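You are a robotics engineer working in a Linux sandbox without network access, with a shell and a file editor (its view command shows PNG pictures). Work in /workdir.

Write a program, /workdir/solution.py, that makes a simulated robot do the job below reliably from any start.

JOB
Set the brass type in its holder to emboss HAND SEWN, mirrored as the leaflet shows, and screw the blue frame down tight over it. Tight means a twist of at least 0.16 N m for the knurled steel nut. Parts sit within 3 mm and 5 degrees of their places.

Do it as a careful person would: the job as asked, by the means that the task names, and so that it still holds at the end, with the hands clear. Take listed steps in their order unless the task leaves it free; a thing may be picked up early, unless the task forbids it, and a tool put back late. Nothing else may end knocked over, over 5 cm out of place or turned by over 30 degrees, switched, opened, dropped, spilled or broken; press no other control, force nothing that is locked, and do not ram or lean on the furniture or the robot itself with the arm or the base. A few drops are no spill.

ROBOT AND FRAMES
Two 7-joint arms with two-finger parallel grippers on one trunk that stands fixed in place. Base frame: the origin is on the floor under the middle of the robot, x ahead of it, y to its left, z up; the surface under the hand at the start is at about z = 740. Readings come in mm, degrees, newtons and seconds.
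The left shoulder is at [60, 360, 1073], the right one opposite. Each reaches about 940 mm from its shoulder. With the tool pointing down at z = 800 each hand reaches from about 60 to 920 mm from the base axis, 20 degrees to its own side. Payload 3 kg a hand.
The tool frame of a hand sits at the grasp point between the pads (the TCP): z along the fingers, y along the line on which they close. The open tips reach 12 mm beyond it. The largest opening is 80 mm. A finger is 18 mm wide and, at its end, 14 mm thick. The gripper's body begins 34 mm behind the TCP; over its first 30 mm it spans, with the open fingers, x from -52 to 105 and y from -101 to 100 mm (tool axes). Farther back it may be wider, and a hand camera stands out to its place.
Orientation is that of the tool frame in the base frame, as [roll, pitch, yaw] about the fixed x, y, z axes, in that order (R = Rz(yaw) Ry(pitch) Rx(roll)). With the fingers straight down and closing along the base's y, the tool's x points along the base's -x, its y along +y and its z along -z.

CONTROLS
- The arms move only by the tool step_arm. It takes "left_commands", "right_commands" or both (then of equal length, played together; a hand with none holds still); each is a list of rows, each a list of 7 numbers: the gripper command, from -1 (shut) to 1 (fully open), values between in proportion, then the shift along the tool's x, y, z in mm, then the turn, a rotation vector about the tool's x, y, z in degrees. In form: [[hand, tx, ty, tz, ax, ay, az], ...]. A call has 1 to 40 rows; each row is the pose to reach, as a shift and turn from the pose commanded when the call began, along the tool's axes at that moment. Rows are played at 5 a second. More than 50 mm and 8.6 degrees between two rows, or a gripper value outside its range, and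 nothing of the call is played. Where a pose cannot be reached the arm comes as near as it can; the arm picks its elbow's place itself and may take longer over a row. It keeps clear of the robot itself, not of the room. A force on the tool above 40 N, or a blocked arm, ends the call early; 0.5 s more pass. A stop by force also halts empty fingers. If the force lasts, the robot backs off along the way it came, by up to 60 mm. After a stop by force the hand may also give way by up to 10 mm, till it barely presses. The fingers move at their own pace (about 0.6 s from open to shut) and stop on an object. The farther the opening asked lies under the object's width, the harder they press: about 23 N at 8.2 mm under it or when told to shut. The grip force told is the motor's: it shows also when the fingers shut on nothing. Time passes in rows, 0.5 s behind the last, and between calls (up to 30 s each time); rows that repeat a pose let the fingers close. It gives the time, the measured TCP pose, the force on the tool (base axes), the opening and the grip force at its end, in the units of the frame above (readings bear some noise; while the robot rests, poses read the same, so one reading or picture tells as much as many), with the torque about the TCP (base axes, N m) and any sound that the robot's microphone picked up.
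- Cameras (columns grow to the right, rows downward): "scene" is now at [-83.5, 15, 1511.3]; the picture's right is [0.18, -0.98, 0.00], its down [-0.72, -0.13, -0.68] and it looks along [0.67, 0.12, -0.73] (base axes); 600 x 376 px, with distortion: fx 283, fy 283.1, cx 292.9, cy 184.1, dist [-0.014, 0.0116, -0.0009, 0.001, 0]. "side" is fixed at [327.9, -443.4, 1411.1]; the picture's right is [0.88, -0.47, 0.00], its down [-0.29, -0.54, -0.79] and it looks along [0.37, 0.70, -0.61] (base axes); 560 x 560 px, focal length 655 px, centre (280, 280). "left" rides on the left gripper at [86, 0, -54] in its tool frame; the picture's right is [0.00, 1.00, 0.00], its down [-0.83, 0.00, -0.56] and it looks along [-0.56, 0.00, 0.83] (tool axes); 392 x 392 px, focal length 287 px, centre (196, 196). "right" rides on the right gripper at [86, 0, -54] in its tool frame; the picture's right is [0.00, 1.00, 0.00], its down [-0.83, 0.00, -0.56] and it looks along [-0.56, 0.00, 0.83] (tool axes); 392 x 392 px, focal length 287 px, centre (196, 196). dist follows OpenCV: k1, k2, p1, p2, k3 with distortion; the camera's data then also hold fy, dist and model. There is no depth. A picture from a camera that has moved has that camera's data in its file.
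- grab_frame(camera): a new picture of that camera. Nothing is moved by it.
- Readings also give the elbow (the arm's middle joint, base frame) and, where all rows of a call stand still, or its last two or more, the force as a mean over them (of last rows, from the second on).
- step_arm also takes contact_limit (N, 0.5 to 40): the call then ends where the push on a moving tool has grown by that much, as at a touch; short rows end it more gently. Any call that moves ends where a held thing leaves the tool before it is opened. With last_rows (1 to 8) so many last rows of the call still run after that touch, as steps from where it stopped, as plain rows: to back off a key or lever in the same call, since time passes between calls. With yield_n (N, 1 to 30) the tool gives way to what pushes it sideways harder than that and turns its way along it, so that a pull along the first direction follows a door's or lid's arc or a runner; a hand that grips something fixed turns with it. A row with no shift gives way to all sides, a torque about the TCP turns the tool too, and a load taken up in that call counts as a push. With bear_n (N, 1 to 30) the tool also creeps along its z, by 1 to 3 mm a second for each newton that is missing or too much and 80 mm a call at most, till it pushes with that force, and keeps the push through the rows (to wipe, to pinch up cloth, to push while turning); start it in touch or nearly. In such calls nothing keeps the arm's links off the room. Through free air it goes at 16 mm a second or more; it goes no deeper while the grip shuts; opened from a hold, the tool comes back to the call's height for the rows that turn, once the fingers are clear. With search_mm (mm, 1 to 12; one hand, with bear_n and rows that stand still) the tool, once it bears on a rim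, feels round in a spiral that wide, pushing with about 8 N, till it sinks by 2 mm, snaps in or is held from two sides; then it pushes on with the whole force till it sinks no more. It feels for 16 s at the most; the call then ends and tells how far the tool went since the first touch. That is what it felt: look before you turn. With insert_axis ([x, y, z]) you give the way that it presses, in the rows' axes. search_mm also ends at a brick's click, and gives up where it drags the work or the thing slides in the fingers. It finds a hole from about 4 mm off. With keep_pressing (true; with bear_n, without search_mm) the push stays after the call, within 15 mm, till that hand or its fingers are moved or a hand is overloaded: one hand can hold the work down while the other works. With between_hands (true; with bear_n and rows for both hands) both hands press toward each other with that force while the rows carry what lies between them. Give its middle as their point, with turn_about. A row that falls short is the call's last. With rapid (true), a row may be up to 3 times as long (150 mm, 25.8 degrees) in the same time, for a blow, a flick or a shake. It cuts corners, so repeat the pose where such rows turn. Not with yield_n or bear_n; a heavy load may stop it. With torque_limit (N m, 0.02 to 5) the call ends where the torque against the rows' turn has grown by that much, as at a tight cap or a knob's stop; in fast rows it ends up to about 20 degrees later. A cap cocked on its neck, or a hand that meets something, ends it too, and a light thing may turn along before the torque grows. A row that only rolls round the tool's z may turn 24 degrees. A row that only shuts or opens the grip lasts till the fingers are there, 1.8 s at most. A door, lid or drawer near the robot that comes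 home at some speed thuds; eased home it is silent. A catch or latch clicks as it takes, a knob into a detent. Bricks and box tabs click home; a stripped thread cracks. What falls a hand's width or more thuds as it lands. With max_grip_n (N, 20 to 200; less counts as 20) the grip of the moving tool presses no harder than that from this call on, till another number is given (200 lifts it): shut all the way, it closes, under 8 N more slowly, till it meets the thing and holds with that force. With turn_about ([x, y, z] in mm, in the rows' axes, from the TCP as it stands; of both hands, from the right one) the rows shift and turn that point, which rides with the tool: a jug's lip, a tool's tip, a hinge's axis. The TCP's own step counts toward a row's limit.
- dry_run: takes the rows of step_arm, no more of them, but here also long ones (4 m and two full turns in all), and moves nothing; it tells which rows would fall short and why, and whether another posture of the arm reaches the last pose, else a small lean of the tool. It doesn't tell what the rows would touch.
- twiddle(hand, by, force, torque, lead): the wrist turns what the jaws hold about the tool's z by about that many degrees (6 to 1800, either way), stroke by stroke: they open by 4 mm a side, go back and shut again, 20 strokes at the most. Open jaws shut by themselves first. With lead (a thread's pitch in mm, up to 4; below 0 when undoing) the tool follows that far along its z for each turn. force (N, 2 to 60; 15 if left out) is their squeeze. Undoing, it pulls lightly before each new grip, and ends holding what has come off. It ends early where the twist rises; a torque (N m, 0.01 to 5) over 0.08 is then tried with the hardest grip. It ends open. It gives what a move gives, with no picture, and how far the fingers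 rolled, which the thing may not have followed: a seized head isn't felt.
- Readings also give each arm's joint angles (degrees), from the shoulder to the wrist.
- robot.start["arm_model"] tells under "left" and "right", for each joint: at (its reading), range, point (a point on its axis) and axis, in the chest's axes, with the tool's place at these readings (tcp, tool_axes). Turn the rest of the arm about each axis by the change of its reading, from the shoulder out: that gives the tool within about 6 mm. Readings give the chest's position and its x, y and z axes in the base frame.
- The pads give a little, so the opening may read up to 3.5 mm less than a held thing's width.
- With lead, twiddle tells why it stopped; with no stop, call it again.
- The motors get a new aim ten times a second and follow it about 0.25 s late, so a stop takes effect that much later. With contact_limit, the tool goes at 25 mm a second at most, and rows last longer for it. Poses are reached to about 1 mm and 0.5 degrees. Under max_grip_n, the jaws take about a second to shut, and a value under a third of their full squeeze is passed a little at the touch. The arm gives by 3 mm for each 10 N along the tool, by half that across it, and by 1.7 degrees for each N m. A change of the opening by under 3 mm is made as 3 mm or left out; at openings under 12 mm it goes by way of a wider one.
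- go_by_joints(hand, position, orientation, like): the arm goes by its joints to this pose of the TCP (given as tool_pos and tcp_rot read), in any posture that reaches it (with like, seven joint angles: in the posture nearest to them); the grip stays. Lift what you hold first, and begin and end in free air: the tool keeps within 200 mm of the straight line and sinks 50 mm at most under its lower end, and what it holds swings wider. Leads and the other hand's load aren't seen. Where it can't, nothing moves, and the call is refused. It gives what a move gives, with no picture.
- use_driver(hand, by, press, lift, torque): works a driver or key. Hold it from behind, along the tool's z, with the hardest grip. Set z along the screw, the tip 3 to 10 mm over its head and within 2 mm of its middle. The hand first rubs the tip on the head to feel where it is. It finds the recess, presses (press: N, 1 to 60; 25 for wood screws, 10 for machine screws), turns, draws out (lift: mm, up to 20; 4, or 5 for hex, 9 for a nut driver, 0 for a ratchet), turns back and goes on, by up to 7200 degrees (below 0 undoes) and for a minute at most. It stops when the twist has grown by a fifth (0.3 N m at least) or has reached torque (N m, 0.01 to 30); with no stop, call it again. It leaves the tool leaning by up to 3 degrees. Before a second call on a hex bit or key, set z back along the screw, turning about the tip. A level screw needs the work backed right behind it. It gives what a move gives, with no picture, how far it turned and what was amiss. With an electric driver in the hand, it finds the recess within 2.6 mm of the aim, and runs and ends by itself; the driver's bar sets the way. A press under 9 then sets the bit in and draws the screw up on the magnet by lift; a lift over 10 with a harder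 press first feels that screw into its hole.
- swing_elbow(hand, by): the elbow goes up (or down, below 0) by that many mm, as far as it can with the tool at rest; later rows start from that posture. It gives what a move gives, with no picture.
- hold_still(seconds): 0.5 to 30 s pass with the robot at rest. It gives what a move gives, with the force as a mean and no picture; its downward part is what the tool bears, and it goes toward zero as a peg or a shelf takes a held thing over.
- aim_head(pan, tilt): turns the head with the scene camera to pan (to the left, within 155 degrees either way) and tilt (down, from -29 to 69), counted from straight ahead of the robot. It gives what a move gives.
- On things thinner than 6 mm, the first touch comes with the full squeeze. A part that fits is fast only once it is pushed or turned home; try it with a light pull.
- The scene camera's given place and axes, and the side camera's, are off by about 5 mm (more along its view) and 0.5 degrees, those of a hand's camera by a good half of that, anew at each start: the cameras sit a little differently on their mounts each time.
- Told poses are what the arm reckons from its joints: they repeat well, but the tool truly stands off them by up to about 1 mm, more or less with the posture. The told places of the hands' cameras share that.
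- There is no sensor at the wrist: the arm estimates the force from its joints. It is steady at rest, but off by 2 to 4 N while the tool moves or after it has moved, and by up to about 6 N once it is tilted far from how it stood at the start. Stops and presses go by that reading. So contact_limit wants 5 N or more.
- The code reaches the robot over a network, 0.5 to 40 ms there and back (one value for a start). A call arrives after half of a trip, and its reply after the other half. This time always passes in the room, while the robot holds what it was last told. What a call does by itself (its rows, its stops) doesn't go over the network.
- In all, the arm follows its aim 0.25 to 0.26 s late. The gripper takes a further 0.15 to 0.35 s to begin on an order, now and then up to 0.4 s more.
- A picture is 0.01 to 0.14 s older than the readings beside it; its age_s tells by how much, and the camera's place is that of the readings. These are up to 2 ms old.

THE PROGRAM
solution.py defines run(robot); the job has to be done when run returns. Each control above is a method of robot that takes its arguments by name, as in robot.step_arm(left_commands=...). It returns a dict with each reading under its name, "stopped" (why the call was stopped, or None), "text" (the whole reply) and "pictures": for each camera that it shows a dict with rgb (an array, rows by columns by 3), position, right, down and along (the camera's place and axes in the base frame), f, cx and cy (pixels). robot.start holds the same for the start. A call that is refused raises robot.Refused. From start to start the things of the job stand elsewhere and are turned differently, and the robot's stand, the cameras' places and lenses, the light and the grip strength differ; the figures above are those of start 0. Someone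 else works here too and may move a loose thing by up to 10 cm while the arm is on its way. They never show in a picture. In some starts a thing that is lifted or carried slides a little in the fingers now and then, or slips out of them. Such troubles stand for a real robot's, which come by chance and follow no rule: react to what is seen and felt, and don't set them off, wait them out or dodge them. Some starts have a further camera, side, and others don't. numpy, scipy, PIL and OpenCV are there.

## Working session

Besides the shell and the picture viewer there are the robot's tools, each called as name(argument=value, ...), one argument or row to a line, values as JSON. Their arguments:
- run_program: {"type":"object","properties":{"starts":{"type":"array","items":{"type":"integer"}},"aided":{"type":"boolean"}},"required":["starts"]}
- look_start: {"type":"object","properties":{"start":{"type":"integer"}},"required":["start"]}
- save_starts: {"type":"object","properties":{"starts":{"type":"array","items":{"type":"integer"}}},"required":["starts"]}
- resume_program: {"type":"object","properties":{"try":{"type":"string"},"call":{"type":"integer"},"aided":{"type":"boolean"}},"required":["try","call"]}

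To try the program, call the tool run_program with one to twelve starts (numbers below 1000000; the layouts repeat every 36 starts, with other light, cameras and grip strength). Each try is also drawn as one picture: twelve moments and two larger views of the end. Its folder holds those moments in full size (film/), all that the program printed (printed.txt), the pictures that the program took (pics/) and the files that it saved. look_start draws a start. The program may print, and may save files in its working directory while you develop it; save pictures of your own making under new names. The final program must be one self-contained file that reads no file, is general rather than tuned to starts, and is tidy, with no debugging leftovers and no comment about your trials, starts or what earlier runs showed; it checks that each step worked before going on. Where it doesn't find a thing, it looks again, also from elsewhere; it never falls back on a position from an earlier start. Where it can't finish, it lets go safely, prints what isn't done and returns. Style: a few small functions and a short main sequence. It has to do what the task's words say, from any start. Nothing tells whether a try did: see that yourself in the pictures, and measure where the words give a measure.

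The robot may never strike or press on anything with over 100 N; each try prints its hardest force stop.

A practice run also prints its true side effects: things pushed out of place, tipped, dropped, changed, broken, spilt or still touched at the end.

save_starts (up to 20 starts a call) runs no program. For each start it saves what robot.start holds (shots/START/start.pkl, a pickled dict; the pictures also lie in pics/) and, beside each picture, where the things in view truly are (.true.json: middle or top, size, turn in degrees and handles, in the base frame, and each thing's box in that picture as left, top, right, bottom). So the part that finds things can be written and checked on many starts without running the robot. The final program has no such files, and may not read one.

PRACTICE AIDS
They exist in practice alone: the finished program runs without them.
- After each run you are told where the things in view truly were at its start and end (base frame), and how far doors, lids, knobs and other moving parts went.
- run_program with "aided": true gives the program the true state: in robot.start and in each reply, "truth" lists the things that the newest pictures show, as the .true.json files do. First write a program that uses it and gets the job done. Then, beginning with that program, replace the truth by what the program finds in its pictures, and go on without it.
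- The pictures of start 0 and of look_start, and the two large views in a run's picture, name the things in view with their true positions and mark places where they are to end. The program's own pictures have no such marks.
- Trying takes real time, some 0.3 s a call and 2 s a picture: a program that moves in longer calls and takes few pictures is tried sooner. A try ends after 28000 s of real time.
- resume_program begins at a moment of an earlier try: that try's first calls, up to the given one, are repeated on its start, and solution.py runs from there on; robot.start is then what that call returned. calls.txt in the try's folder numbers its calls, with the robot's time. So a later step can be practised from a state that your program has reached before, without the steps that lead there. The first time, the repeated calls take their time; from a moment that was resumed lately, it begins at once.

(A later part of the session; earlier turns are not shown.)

```bash
cd /workdir && wc -l src/*.py && cat src/a_base.py src/b_view.py src/c_shapes.py
```

```text
  113 src/a_base.py
   68 src/b_view.py
  159 src/c_shapes.py
   90 src/d_arm.py
   53 src/e_find.py
  152 src/f_parts.py
  190 src/g_bench.py
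  185 src/h_handle.py
  254 src/i_job.py
 1264 total
"""Sets brass type to emboss HAND SEWN and screws the blue frame down over it.

Lengths are in mm, angles in degrees, and poses are 4 x 4 matrices in the robot's base frame.
The left hand assembles; the right hand fetches what the left one cannot reach.
"""
from collections import Counter
from contextlib import suppress
from dataclasses import dataclass
from itertools import islice, product

import cv2
import numpy as np
from scipy.spatial import ConvexHull
from scipy.spatial.transform import Rotation

# The blocks from left to right, with the holder's handle pointing away: the text mirrored, between two diamonds.
ROW = ("diamond", "N", "W", "E", "S", "blank", "D", "N", "A", "H", "diamond")
SYMMETRIC = ("diamond", "blank", "H", "N")
PITCH = 1.0                             # of the studs' thread
STROKE = 190.0                          # by which the wrist turns a nut at a time
TIGHT = 0.16                            # N m
TABLE = 740.0
TRAY = 8.0                              # height of the trays over the table
TRAVEL = TABLE + 96                     # height of the TCP at which a load clears everything on the table


class Trouble(Exception):
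    """A step did not work, and may be tried again."""


class Lost(Trouble):
    """A thing is not where it should be."""

    def __init__(self, thing, message):
        super().__init__(message)
        self.thing = thing


class Missing(Exception):
    """The job cannot go on."""


# ---------------------------------------------------------------- poses

def shift(x=0.0, y=0.0, z=0.0):
    pose = np.eye(4)
    pose[:3, 3] = x, y, z
    return pose


def turn(x=0.0, y=0.0, z=0.0):
    """The rotation by the rotation vector (x, y, z)."""
    pose = np.eye(4)
    pose[:3, :3] = cv2.Rodrigues(np.radians([x, y, z], dtype=float))[0]
    return pose


def at(position, pose):
    """The orientation of pose, at another position."""
    pose = pose.copy()
    pose[:3, 3] = position
    return pose


def inv(pose):
    return np.linalg.inv(pose)


def apply(pose, points):
    return np.asarray(points, float) @ pose[:3, :3].T + pose[:3, 3]


def rotvec(pose):
    return Rotation.from_matrix(pose[:3, :3]).as_rotvec(degrees=True)


def unit(vectors):
    return vectors / (np.linalg.norm(vectors, axis=-1, keepdims=True) + 1e-12)


def gap(a, b):
    """The distance between the positions of two poses."""
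    return np.linalg.norm(a[:3, 3] - b[:3, 3])


def heading(vector):
    return np.degrees(np.arctan2(vector[1], vector[0]))


def wrap(angle):
    return (angle + 180) % 360 - 180


def tilt(pose):
    """The angle between the z axis of a pose and straight up."""
    return np.degrees(np.arccos(np.clip(pose[2, 2], -1, 1)))


def grid(*axes):
    return np.stack(np.meshgrid(*axes, indexing="ij"), -1).reshape(-1, len(axes)).astype(float)


def ranked(scored):
    """Tuples that begin with a score, the highest first."""
    return sorted(scored, key=lambda item: -item[0])


def best_of(scored):
    return ranked(scored)[0]


DOWN = turn(y=180)                      # fingers down, camera toward the robot


# ---------------------------------------------------------------- pictures

CELL = 2.5                              # the maps of the table top
MAP_X, MAP_Y = np.arange(150, 1250, CELL), np.arange(-600, 1000, CELL)
MAP = grid(MAP_X, MAP_Y, [TABLE]).reshape(len(MAP_X), len(MAP_Y), 3)
FINGER = [grid([-10, 10], [0, 16], [-9, 12]), np.r_[grid([-11, 11], [6, 20], [-8]), grid([-12, 12], [8, 32], [-22, -40])]]


def paint(picture, pixels, value):
    """Fills the convex outline of some pixels."""
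    cv2.fillConvexPoly(picture, cv2.convexHull(np.int32(np.clip(pixels, -2000, 2000) * 8)), value, shift=3)


class View:
    """A picture of a hand camera, with its pixels sorted by colour."""

    def __init__(self, picture, arm):
        self.arm, self.tool = arm, arm.pose
        self.told = shift(*picture["position"])
        self.told[:3, :3] = np.transpose([picture[axis] for axis in ("right", "down", "along")])
        self.focus, self.middle = picture["f"], np.array([picture["cx"], picture["cy"]]) - 0.5
        rgb = cv2.GaussianBlur(np.float32(picture["rgb"]), (0, 0), 0.6) + 3
        self.tone = np.sqrt(rgb)
        self.free = np.ones(rgb.shape[:2], np.float32)
        for part, side in product(FINGER, (-1, 1)):
            paint(self.free, self.project(apply(self.tool, (part + [0, arm.width / 2, 0]) * [1, side, 1])), 0)
        if arm.balance is None:
            green = rgb[rgb.argmax(2) == 1]
            arm.balance = np.float32([0.77, 1, 0.9] / np.median(green / green[:, 1:2], 0))
        red, green, blue = np.log(rgb * arm.balance).transpose(2, 0, 1)
        self.light = red
        red, blue = red - green, blue - green
        self.brass = (blue < -0.25) & (red + blue < -0.17) & ((red > -0.15) | (blue < -0.4))
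        self.table = (red < -0.15) & (blue < -0.03) & ~self.brass
        self.blue = (blue > 0.2) & (red < -0.08)
        self.grey = (abs(red + 0.03) < 0.13) & (abs(blue - 0.06) < 0.13)
        self.wood = (red > 0.1) & ~self.brass
        self.dark = (green < np.log(85)) & ~self.brass & ~self.table

    @property
    def camera(self):
        return self.told @ self.arm.lens

    def project(self, points):
        local = apply(inv(self.camera), points)
        return local[..., :2] / np.maximum(local[..., 2:], 1) * self.focus + self.middle

    def sample(self, layer, points):
        """The values of a layer of the picture at a table of points."""
        return cv2.remap(np.float32(layer), np.float32(self.project(points)), None, cv2.INTER_LINEAR)


def chart(views, layer, height):
    """A map of the share of the views that show a colour at this height over the table; NaN where none sees it."""
    points = MAP + [0, 0, height]
    shown, seen = np.moveaxis(sum(v.sample(np.dstack([getattr(v, layer) * v.free, v.free]), points) for v in views), 2, 0)
    return shown / np.where(seen > 0.5, seen, np.nan)


def peaks(values, least, apart):
    """The places on a map where it has its summits, the highest first."""
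    summits = (values > least) & (values >= cv2.dilate(values, np.ones((5, 5))))
    found = []
    for place in MAP[summits][np.argsort(-values[summits])]:
        if all(np.linalg.norm(place - other) > apart for other in found):
            found.append(place)
    return found

# ---------------------------------------------------------------- shapes, and fitting them to pictures

def box(length, depth, bottom, top, x=0.0, y=0.0):
    return grid([x - length / 2, x + length / 2], [y - depth / 2, y + depth / 2], [bottom, top])


def rectangle(length, depth, z):
    return [(sx * length / 2, sy * depth / 2, z) for sx, sy in ((1, 1), (-1, 1), (-1, -1), (1, -1), (1, 1))]


def circle(radius, z, x=0.0, count=16):
    angles = np.linspace(0, 2 * np.pi, count + 1)
    radius /= np.cos(np.pi / count) ** 0.67
    return np.c_[x + radius * np.cos(angles), radius * np.sin(angles), np.full(count + 1, z)]


class Shape:
    """Convex bodies that hide what is behind them, and points along the edges that pictures show."""

    def __init__(self, bodies, lines, spacing=2.0):
        self.bodies, self.corners = bodies, np.concatenate(bodies)
        self.middle = (self.corners.min(0) + self.corners.max(0)) / 2
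        self.faces = [np.unique(ConvexHull(body).equations.round(6), axis=0) for body in bodies]
        points, ways = [], []
        for a, b in [pair for line in lines for pair in zip(np.array(line), np.array(line)[1:])]:
            count = max(1, round(np.linalg.norm(b - a) / spacing))
            points += [a + (b - a) * (k + 0.5) / count for k in range(count)]
            ways += [unit(b - a)] * count
        self.points, self.ways = np.array(points), np.array(ways)

    def hides(self, points, eye):
        """Which of the points cannot be seen from the eye."""
        hidden = np.zeros(len(points), bool)
        for faces in self.faces:
            outside, rate = points @ faces[:, :3].T + faces[:, 3] + 0.25, (eye - points) @ faces[:, :3].T + 1e-9
            enter = np.where(rate < 0, -outside / rate, 0).max(1)
            hidden |= np.maximum(enter, 0) < np.where(rate > 0, -outside / rate, 1).min(1)
        return hidden


def block_shape(width, height):
    """A type block. Its origin lies in its sole, x runs along the row and y toward the top of its letter."""
    lines = [rectangle(width - 0.6, 26.4, 0.7), rectangle(width - 1.4, 19.6, height + 0.2)]
    for sx, sy in product((-0.5, 0.5), repeat=2):
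        lines += [[(sx * width, sy * depth, z) for depth, z in ((27, 1.5), (27, 10.2), (21, 10.2), (21, height - 1))]]
        lines += [[(sx * width, sy * depth, 10.2), (0, sy * depth, 10.2)] for depth in (21, 27)]
    return Shape([box(width - 0.4, 26.6, 0.5, 10.2), box(width - 0.4, 20.6, 10.2, height - 0.3)], lines)


STUD, FLOOR, DECK, STUD_TOP = 128.5, 12.0, 23.0, 37.0        # the holder: x of the studs, and heights
CHANNEL = 184.5
HOLDER = Shape([box(287, 50, 0, FLOOR), box(12, 40, 0, 19, y=45), box(24, 60, 0, 25, y=93)]
               + [box(287, 10, 0, DECK, y=y) for y in (-20, 20)] + [box(50, 50, 0, DECK, x=x) for x in (-118.5, 118.5)]
               + [box(4, 4, 0, STUD_TOP, x=x) for x in (-STUD, STUD)],
               [rectangle(287, 50, DECK), rectangle(186.6, 29.6, DECK)], 4)
FRAME_REST = [box(225, 44, -14, 0)] + [box(30, 62, -14, 10, x=x) for x in (-103, 103)]
FRAME = Shape([box(285, 10, 0, 5, y=y) for y in (-17, 17)] + [box(49, 44, 0, 5, x=x) for x in (-118, 118)],
              [rectangle(285, 44, 5), rectangle(187, 23, 5), circle(3.5, 5, STUD, 8), circle(3.5, 5, -STUD, 8)], 4)
NUT = Shape([np.r_[circle(10, 0), circle(10.8, 0.9), circle(10.8, 10), circle(10, 10.8)]],
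            [circle(10.1, 11, count=24), circle(11, 10.1, count=24), circle(3.5, 11, count=12)])
STUD_END = Shape([box(2, 2, 0, 8)],
                 [np.r_[circle(3, 8.4)[4:13], circle(3, 0)[12:], circle(3, 0)[1:5], circle(3, 8.4)[4:5]]], 1)
LEAFLET = Shape([np.r_[box(420, 193, -1, 0, y=96.5), box(420, 1, 264, 265, y=96.5)]],
                [[(-210, 40, 110), (-210, 0, 0), (210, 0, 0), (210, 40, 110)]], 8)


def find_edges(shape, pose, view, reach, blocked=()):
    """Looks across the visible edges of a shape, up to reach pixels, for those in the picture.

    Returns points on the edges, the pixels that each moves across its edge for a mm along x, y and z,
    how many pixels off the edge of the picture lies, and how strong that is.
    """
    eye, points = view.camera[:3, 3], apply(pose, shape.points)
    pixels = view.project(points)
    shown = (pixels > 4).all(1) & (pixels < np.array(view.free.shape[::-1]) - 5).all(1)
    shown[shown] = view.free[tuple(np.int32(pixels[shown].round()).T[::-1])] > 0
    for other, place in [(shape, pose), *blocked]:
        shown &= ~other.hides(apply(inv(place), points), apply(inv(place), eye))
    if not shown.any():
        return np.zeros((0, 3)), np.zeros((0, 3)), np.zeros(0), np.zeros(0)
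    points, pixels, ways = points[shown], pixels[shown], shape.ways[shown] @ pose[:3, :3].T
    slopes = (view.project(points[:, None] + 0.01 * np.eye(3)) - pixels[:, None]) / 0.01
    along = unit(np.einsum("nij,ni->nj", slopes, ways))
    across = along[:, ::-1] * [1, -1]
    steps = np.arange(-reach - 1, reach + 1.1, 0.25)
    lines = pixels[:, None] + steps[:, None] * across[:, None]
    tones = sum(cv2.remap(view.tone, np.float32(lines + k * along[:, None]), None, cv2.INTER_CUBIC) for k in (-1, 0, 1)) / 3
    change = np.linalg.norm(tones[:, 6:] - tones[:, :-6], axis=2)
    before, here, after, steps = change[:, :-2], change[:, 1:-1], change[:, 2:], steps[4:-4]
    summits = here * (here > before) * (here >= after)
    best = np.arange(len(points)), (summits * np.exp(-(steps / reach) ** 2)).argmax(1)
    offsets = steps[best[1]] + np.clip((before - after)[best] / ((before + after - 2 * here)[best] - 1e-9), -1, 1) / 8
    return points, np.einsum("nij,nj->ni", slopes, across), offsets, np.clip((summits[best] - 0.15) / 0.7, 0, 1)


def levers(points, slopes, frame):
    """How the edges move in the picture for a shift (mm) and a turn (degrees) in a frame."""
    slopes = slopes @ frame[:3, :3]
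    return np.c_[slopes, np.radians(np.cross(apply(inv(frame), points), slopes))]


def solve(rows, offsets, strengths, spread, so_far, scale):
    """The step that explains the offsets best, with outliers set aside and the whole way kept within its spread."""
    step, stiffness = np.zeros(len(spread)), 2 / np.square(spread)
    for width in (3 * scale, 2 * scale, scale, scale):
        weighed = rows.T * strengths / (1 + ((offsets - rows @ step) / width) ** 2)
        step = np.linalg.solve(weighed @ rows + np.diag(stiffness), weighed @ offsets - stiffness * so_far)
    return step


def fit(shape, pose, views, spread, frame=None, reaches=(5, 4, 3, 2, 2), blocked=()):
    """Moves a shape onto the edges in the views. Returns its pose and the share of its edges that are met.

    spread tells how far it is likely to be off along and about the axes of frame (the base's, if left out).
    """
    frame = shift(*pose[:3, 3]) if frame is None else frame
    so_far = np.zeros(6)
    for reach in reaches:
        found = [find_edges(shape, pose, view, reach, blocked) for view in views]
        points, slopes, offsets, strengths = map(np.concatenate, zip(*found))
        rows = levers(points, slopes, frame)
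        step = solve(rows, offsets, strengths, spread, so_far, reach / 4)
        pose, so_far = frame @ shift(*step[:3]) @ turn(*step[3:]) @ inv(frame) @ pose, so_far + step
    return pose, np.sum(strengths * np.exp(-(offsets - rows @ step) ** 2)) / (len(offsets) + 5)


FLAT = (20, 20, 0.01, 0.01, 0.01, 10)   # the spread of a thing that stands at a known height


def seek(shape, pose, views):
    """Fits a long, flat thing from several starts, so as not to be taken in by parallel edges. Returns its match and pose."""
    starts = [pose @ shift(x, y) for x, y in grid([-5, 5], np.arange(-16, 17, 4))]
    return best_of(fit(shape, start, views, FLAT, reaches=(7, 5, 3, 2))[::-1] for start in starts)


def calibrate(arms, things, views):
    """Finds how the cameras truly sit on the hands, from flat things seen from several sides."""
    spread = np.r_[np.tile([4, 4, 4, 0.4, 0.4, 0.4], len(arms)), np.tile(FLAT, len(things))]
    so_far = np.zeros(len(spread))
    for apart, reach in [(True, 3)] + [(False, reach) for reach in (4, 3, 2, 2, 2)]:
        found = []
        for (k, thing), view in product(enumerate(things), views):
            seen = seek(thing.shape, thing.pose, [view])[1] if apart else thing.pose
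            points, slopes, offsets, strengths = find_edges(thing.shape, seen, view, reach)
            offsets += np.sum(slopes * (points - apply(thing.pose @ inv(seen), points)), 1)
            rows = np.zeros((len(points), len(arms) + len(things), 6))
            rows[:, arms.index(view.arm)] = -levers(points, slopes, view.camera)
            rows[:, len(arms) + k] = levers(points, slopes, thing.pose)
            found.append((rows.reshape(len(points), len(spread)), offsets, strengths))
        step = solve(*map(np.concatenate, zip(*found)), spread, so_far, 3 if apart else reach / 4)
        so_far += step
        moves = [shift(*part[:3]) @ turn(*part[3:]) for part in step.reshape(-1, 6)]
        for arm, move in zip(arms, moves):
            arm.lens = arm.lens @ move
        for thing, move in zip(things, moves[len(arms):]):
            thing.pose = thing.pose @ move
```

```bash
cd /workdir && cat src/d_arm.py src/e_find.py src/g_bench.py
```

```text
# ---------------------------------------------------------------- arms

SHUT = 0.0


class Arm:
    """One arm with its gripper and its camera."""

    def __init__(self, robot, name):
        self.robot, self.name = robot, name
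        self.side = 1 if name == "left" else -1
        self.shoulder = np.add(robot.start["chest position"], robot.start["arm_model"][name]["point"][0])
        self.rest = shift(400, self.side * 540, TABLE + 300) @ DOWN
        self.lens = np.eye(4)           # from the camera's told place to its true one
        self.balance = None             # undoes the camera's colour cast
        self.load = None                # the thing in the fingers
        self.grip = None                # the pose of the tool in that thing's frame
        self.read(robot.start)
        self.aim, self.opening = self.pose, 80.0

    def read(self, reply):
        self.pose = shift(*reply[self.name + "_tool_pos"])
        self.pose[:3, :3] = Rotation.from_euler("xyz", reply[self.name + "_tcp_rot"], degrees=True).as_matrix()
        self.width = reply[self.name + "_gripper_width"]
        self.torque = np.array(reply[self.name + "_torque"])

    def easy_yaw(self, point):
        """The tool's heading in the middle of the wrist's range."""
        return heading(point - self.shoulder) - self.side * 45

    def yaw(self, pose):
        """The tool's heading, counted so that it runs through the wrist's range without a jump."""
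        easy, level = self.easy_yaw(pose[:3, 3]), pose @ DOWN
        return easy + wrap(heading([level[0, 0] + level[1, 1], level[1, 0] - level[0, 1]]) - easy)

    def reaches(self, pose):
        """A quick guess whether the arm can take a pose."""
        flange = apply(pose, [0, 0, -207]) - self.shoulder
        wrist = flange - 88 * unit(flange - pose[:3, 2] * (flange @ pose[:3, 2]))
        return 205 < np.linalg.norm(wrist) < 705 and abs(self.yaw(pose) - self.easy_yaw(pose[:3, 3])) < 152

    def path(self, start, goal, step=45.0):
        """Poses from start to goal, one for each row."""
        yaws = np.array([self.yaw(start), self.yaw(goal)])
        leans = np.array([rotvec(turn(z=-yaw) @ pose @ DOWN) for yaw, pose in zip(yaws, (start, goal))])
        angle = abs(yaws[1] - yaws[0]) + np.linalg.norm(leans[1] - leans[0])
        count = int(max(gap(start, goal) / step, angle / 8)) + 1
        mixes = [np.array([1 - k / count, k / count]) for k in range(1, count + 1)]
        return [at(mix @ [start[:3, 3], goal[:3, 3]], turn(z=mix @ yaws) @ turn(*mix @ leans) @ DOWN) for mix in mixes]

    def rows(self, poses):
        """The command that follows the poses, with turns that count on past half a circle."""
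        rows, turned = [], np.zeros(3)
        for move in (inv(self.aim) @ pose for pose in poses):
            short = rotvec(move)
            turned = min(short, short - 360 * unit(short), key=lambda option: np.linalg.norm(option - turned))
            rows.append([min(self.opening, 80) / 40 - 1, *move[:3, 3], *turned])
        return {self.name + "_commands": np.array(rows).tolist()}

    def can_follow(self, poses):
        try:
            return "fall short" not in self.robot.dry_run(**self.rows(poses[::-(2 + len(poses) // 40)][::-1]))["text"]
        except self.robot.Refused:
            return False

    def play(self, poses, **options):
        """Follows the poses. Returns why the arm stopped, if it did."""
        for first in range(0, len(poses), 21):
            part = poses[first:first + 21]
            reply = self.robot.step_arm(**self.rows(part), **options)
            self.read(reply)
            self.aim = part[-1]
            if reply["stopped"] or "bear_n" in options or gap(self.pose, self.aim) > 12:
                self.aim = self.pose
            if self.load and self.width < 6:
                raise Trouble(f"the {self.load.name} slipped out of the fingers")
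            if reply["stopped"]:
                return reply["stopped"]
        return None

    def move(self, goal, step=45.0, **options):
        return self.play(self.path(self.aim, goal, step) + [goal] * 2, **options)

    def set_fingers(self, opening):
        self.opening = opening
        self.play([self.aim] * 2)

    def look(self):
        return View(self.robot.grab_frame(camera=self.name)["pictures"][self.name], self)

# ---------------------------------------------------------------- finding things

@dataclass(eq=False)
class Thing:
    name: str                           # a sign, UNREAD, "nut", "frame", "holder" or "leaflet"
    shape: Shape
    pose: np.ndarray

    @property
    def middle(self):
        return apply(self.pose, self.shape.middle)


def find_patch(colour, inner, outer, height):
    """The pose at which a map is best filled within the box inner, and best left free from there out to outer."""
    colour = np.float32(np.nan_to_num(colour, nan=0.3))[::2, ::2]
    half = int(outer[:, 0].max() / CELL / 2) + 4
    cells = grid(*[np.arange(-half, half + 1) * CELL * 2] * 2, [0])
    colour, best = cv2.copyMakeBorder(colour, *[half] * 4, cv2.BORDER_CONSTANT), (-1, None)
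    for yaw in range(-180, 0, 2):
        local = apply(turn(z=-yaw), cells)
        inside, around = [((local >= part.min(0)) & (local <= part.max(0))).all(1) for part in (inner, outer)]
        around &= ~inside
        pattern = np.float32(inside / inside.sum() - around / around.sum()).reshape(2 * half + 1, -1)
        _, score, _, (column, row) = cv2.minMaxLoc(cv2.filter2D(colour, -1, pattern)[half:-half, half:-half])
        if score > best[0]:
            best = score, shift(*MAP[2 * row, 2 * column] + [0, 0, height]) @ turn(z=yaw)
    return best[1]


def settle(name, shape, pose, views):
    met, pose = seek(shape, pose, views)
    if met < 0.12:
        raise Trouble(f"the {name} is not to be seen")
    return Thing(name, shape, pose)


def find_holder(views):
    pose = find_patch(chart(views, "grey", DECK), box(287, 50, -1, 1), box(315, 100, -1, 1), 0)
    handle = [sum(v.sample(v.wood, apply(pose, grid([-4, 0, 4], side * np.arange(70, 115, 3), [18]))[None]).sum()
                  for v in views) for side in (1, -1)]
    return settle("holder", HOLDER, pose @ turn(z=180 * np.argmax(handle)), views)


def find_frame(views, height=14):
    pose = find_patch(chart(views, "blue", height + 5), box(285, 44, -1, 1), box(315, 80, -1, 1), height)
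    return settle("frame", FRAME, pose, views)


def find_leaflet(views):
    pose = find_patch(chart(views, "grey", 0), box(420, 30, -1, 1, y=15), box(460, 60, -1, 1), 0)
    return settle("leaflet", LEAFLET, pose, views)

# ---------------------------------------------------------------- the bench

def filled(corners, spacing):
    """Points all over the faces of a box."""
    low, high = corners.min(0), corners.max(0)
    points = grid(*[np.linspace(a, b, int((b - a) / spacing) + 2) for a, b in zip(low, high)])
    return points[((points == low) | (points == high)).any(1)]


HAND = np.concatenate([filled(box(52, 204, -60, -36), 10), filled(box(66, 204, -105, -60), 14),
                       filled(box(24, 50, -100, -47, x=-42), 10), filled(box(100, 140, -150, -105, y=-20), 20),
                       filled(box(100, 100, -290, -150), 30),
                       apply(shift(86, 0, -54) @ turn(y=-34), filled(box(26, 30, -22, 0), 8))])
FINGERS = np.r_[filled(box(20, 15, -9, 12, y=7.5), 4), filled(box(22, 20, -36, -20, y=17), 7)]


def clearance(heights, tool, opening):
    """How far the hand stays above a map of heights."""
    fingers = FINGERS + [0, opening / 2, 0]
    points = apply(tool, np.r_[HAND, fingers, fingers * [1, -1, 1]]) - MAP[0, 0]
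    cells = np.clip(np.int32(points[:, :2].round()), 0, np.array(heights.shape) - 1)
    return np.min(points[:, 2] - heights[tuple(cells.T)])


def raised(heights, bodies):
    """A map of heights, in cells of 1 mm, with these convex bodies standing on it."""
    tops = np.zeros_like(heights)
    for body in sorted((body - MAP[0, 0] for body in bodies), key=lambda body: body[:, 2].max()):
        paint(tops, body[:, 1::-1], body[:, 2].max())
    return np.maximum(heights, tops)


class Bench:
    """The two arms, and what is known of the things before them."""

    def __init__(self, robot):
        self.left, self.right = self.arms = [Arm(robot, "left"), Arm(robot, "right")]
        self.holder = self.frame = self.leaflet = None
        self.loose = []                 # blocks and nuts that lie about
        self.fitted = []                # parts on the holder, each with its pose in the holder's frame
        self.spots = []                 # places that are still to be looked at
        self.needed = list(ROW) + ["nut", "nut"]
        self.bare = None                # the map of bare table top
        self.ground = np.zeros(np.int32(np.array(MAP.shape[:2]) * CELL), np.float32)

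    def map_ground(self, views):
        """Notes the bare table top, and the heights of what stays on it: trays, the frame's rest and the leaflet."""
        self.bare = np.uint8(chart(views, "table", TRAY / 2) > 0.5)
        trays = cv2.morphologyEx(np.uint8(chart(views, "table", TRAY) < 0.5), cv2.MORPH_OPEN, np.ones((28, 28)))
        x, y, _ = np.moveaxis(apply(inv(self.leaflet.pose), MAP), 2, 0)
        leaflet = np.clip((y + 6) * 2.75, 0, 270) * (abs(x) < 218)
        ground = cv2.resize(np.float32(np.maximum(trays * TRAY, leaflet)), self.ground.shape[::-1], interpolation=cv2.INTER_NEAREST)
        self.ground = raised(ground, [apply(self.frame.pose, body) for body in FRAME_REST])

    def things(self):
        fitted = [Thing(part.name, part.shape, self.holder.pose @ place) for part, place in self.fitted]
        return [self.holder] + [self.frame] * (self.frame is not None) + self.loose + fitted

    def heights(self, without):
        bodies = [apply(t.pose, body) for t in self.things() if t is not without for body in t.shape.bodies]
        return raised(self.ground, bodies + [circle(20, 40 if kind == "block" else 19) + spot for kind, spot in self.spots])

    def route(self, arm, start, goal):
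        """Poses that lead up from start, across well clear of the leaflet, and down to goal."""
        height = max(TRAVEL, min(start[2, 3], goal[2, 3]))
        ends = [at([*pose[:2, 3], max(height, pose[2, 3])], pose) for pose in (start, goal)]
        for back in (0, 50, 100, 150):
            stops = [start, ends[0], shift(x=-back) @ ends[0], shift(x=-back) @ ends[1], ends[1], goal]
            if gap(at([*start[:2, 3], goal[2, 3]], start), goal) < 8 and np.linalg.norm(rotvec(inv(start) @ goal)) < 8:
                stops = [start, goal]
            poses = [pose for a, b in zip(stops, stops[1:]) if not np.allclose(a, b, atol=0.01) for pose in arm.path(a, b)]
            if all(clearance(self.ground, pose, arm.opening) > 0 for pose in poses if pose[2, 3] >= TRAVEL):
                break
        return poses + [goal]

    def make_way(self, arm):
        other = self.right if arm is self.left else self.left
        if gap(other.pose, other.rest) > 30:
            self.travel(other, other.rest)

    def can_visit(self, arm, goals):
        if not all(map(arm.reaches, goals)):
            return False
        self.make_way(arm)
        return arm.can_follow([pose for a, b in zip([arm.aim] + goals, goals) for pose in self.route(arm, a, b)])

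    def travel(self, arm, goal):
        """Brings an arm to a pose in free air, with the other one out of its way."""
        if goal is not arm.rest:
            self.make_way(arm)
        stopped = arm.play(self.route(arm, arm.aim, goal) + [goal] * 2)
        arm.aim = arm.pose
        if stopped or gap(arm.pose, goal) > 12:
            raise Trouble(f"the {arm.name} arm did not get where it should: {stopped}")

    def views(self, arm, poses):
        views = []
        for pose in poses:
            arm.opening = SHUT if arm.load else 80.0
            self.travel(arm, pose)
            views.append(arm.look())
        return views


# ---------------------------------------------------------------- looking

def overview(bench, aside=0, yaw=0):
    """Pictures of the whole work place, from high up."""
    views = []
    for arm, near, far in ((bench.right, 60, -180), (bench.left, 540, 300)):
        corners = ((600, near), (400, near), (400, far), (600, far))
        views += bench.views(arm, [shift(x, y + aside, TABLE + 260) @ turn(z=yaw * arm.side) @ DOWN for x, y in corners])
    return views


def survey(bench):
    """Finds the holder, the frame and the leaflet, sets the cameras right by them, and notes where parts may lie."""
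    views = overview(bench)
    try:
        bench.holder, bench.frame, bench.leaflet = find_holder(views), find_frame(views), find_leaflet(views)
    except Trouble:
        views = overview(bench, 60, -25)
        bench.holder, bench.frame, bench.leaflet = find_holder(views), find_frame(views), find_leaflet(views)
    over = bench.frame.middle + [0, 0, 95]
    around = bench.views(bench.left, [shift(*over) @ turn(z=bench.left.easy_yaw(over) + yaw) @ DOWN for yaw in (110, 0, -110)])
    calibrate(bench.arms, [bench.holder, bench.frame], views + around)
    bench.map_ground(views)
    note_spots(bench, views)


def note_spots(bench, views, near=None):
    """Lists the places that show a part of which nothing is known yet: all on this work place, or those near a point."""
    def is_new(spot):
        x, y, _ = apply(inv(bench.leaflet.pose), spot)
        known = [t.middle for t in bench.things() if t.shape not in (HOLDER, FRAME)] + [place for _, place in bench.spots]
        return not (y > -3 and abs(x) < 320) and all(np.linalg.norm((spot - place)[:2]) > 15 for place in known)

    spots = [(kind, spot) for kind, spot in find_spots(views) if is_new(spot)]
    if near is None:
        spots = ranked((spot[1], kind, spot) for kind, spot in spots if abs(spot[1] - bench.holder.middle[1]) < 485)
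    else:
        spots = ranked((-np.linalg.norm((spot - near)[:2]), kind, spot) for kind, spot in spots)
        spots = [found for found in spots if found[0] > -220]
    bench.spots = [(kind, spot) for _, kind, spot in spots] + bench.spots


def look_at(bench, point, distance=1.0):
    """Two pictures of a point from different sides, by whichever hand gets there best."""
    arms = sorted(bench.arms, key=lambda arm: gap(arm.pose, shift(*point)))
    for pitch, yaw, arm in product((0, 15, 30), (0, -35, 35, -70, 70), arms):
        frame = shift(*point[:2], TABLE + 16) @ turn(z=heading(point - arm.shoulder) + yaw) @ turn(y=-pitch)
        poses = [frame @ shift(*np.multiply(eye, distance) + [86, 0, -54]) @ DOWN for eye in ((-50, -25, 134), (-120, 25, 134))]
        if all(clearance(bench.ground, pose, 80) > 12 for pose in poses) and bench.can_visit(arm, poses):
            return bench.views(arm, poses)
    raise Trouble("a place is out of reach for the cameras")


def inspect(bench, kind, spot):
    """Takes a close look at a spot, and notes the part that lies there."""
    part = (find_nut if kind == "nut" else find_block)(spot, look_at(bench, spot))
    if part and all(np.linalg.norm(part.middle - thing.middle) > 10 for thing in bench.things()):
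        bench.loose.append(part)


def search_near(bench, point):
    note_spots(bench, look_at(bench, point, 2.2), point)


def lacking(bench, kind):
    """Whether more nuts, or more blocks, are needed than are known."""
    known = Counter(part.name for part in bench.loose)
    missing = Counter(bench.needed) - known
    nuts = missing.pop("nut", 0)
    return nuts > 0 if kind == "nut" else sum(missing.values()) > known[UNREAD]


def find_parts(bench, name):
    """The loose parts of this name; for a sign that shows nowhere, the unread blocks, the nearest in width first."""
    for aside, yaw in ((60, -25), (-60, -50), (None, None)):
        while wanted := [k for k, (kind, _) in enumerate(bench.spots) if lacking(bench, kind)]:
            inspect(bench, *bench.spots.pop(wanted[0]))
        parts = [(-gap(part.pose, bench.holder.pose), part) for part in bench.loose if part.name == name]
        if not parts and name != "nut":
            parts = [(-abs(np.ptp(p.shape.corners[:, 0]) - SIGNS[name][0]), p) for p in bench.loose if p.name == UNREAD]
        if parts:
            return [part for _, part in ranked(parts)]
        if aside:
            note_spots(bench, overview(bench, aside, yaw))
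    raise Missing(f"no {name} was found")
```

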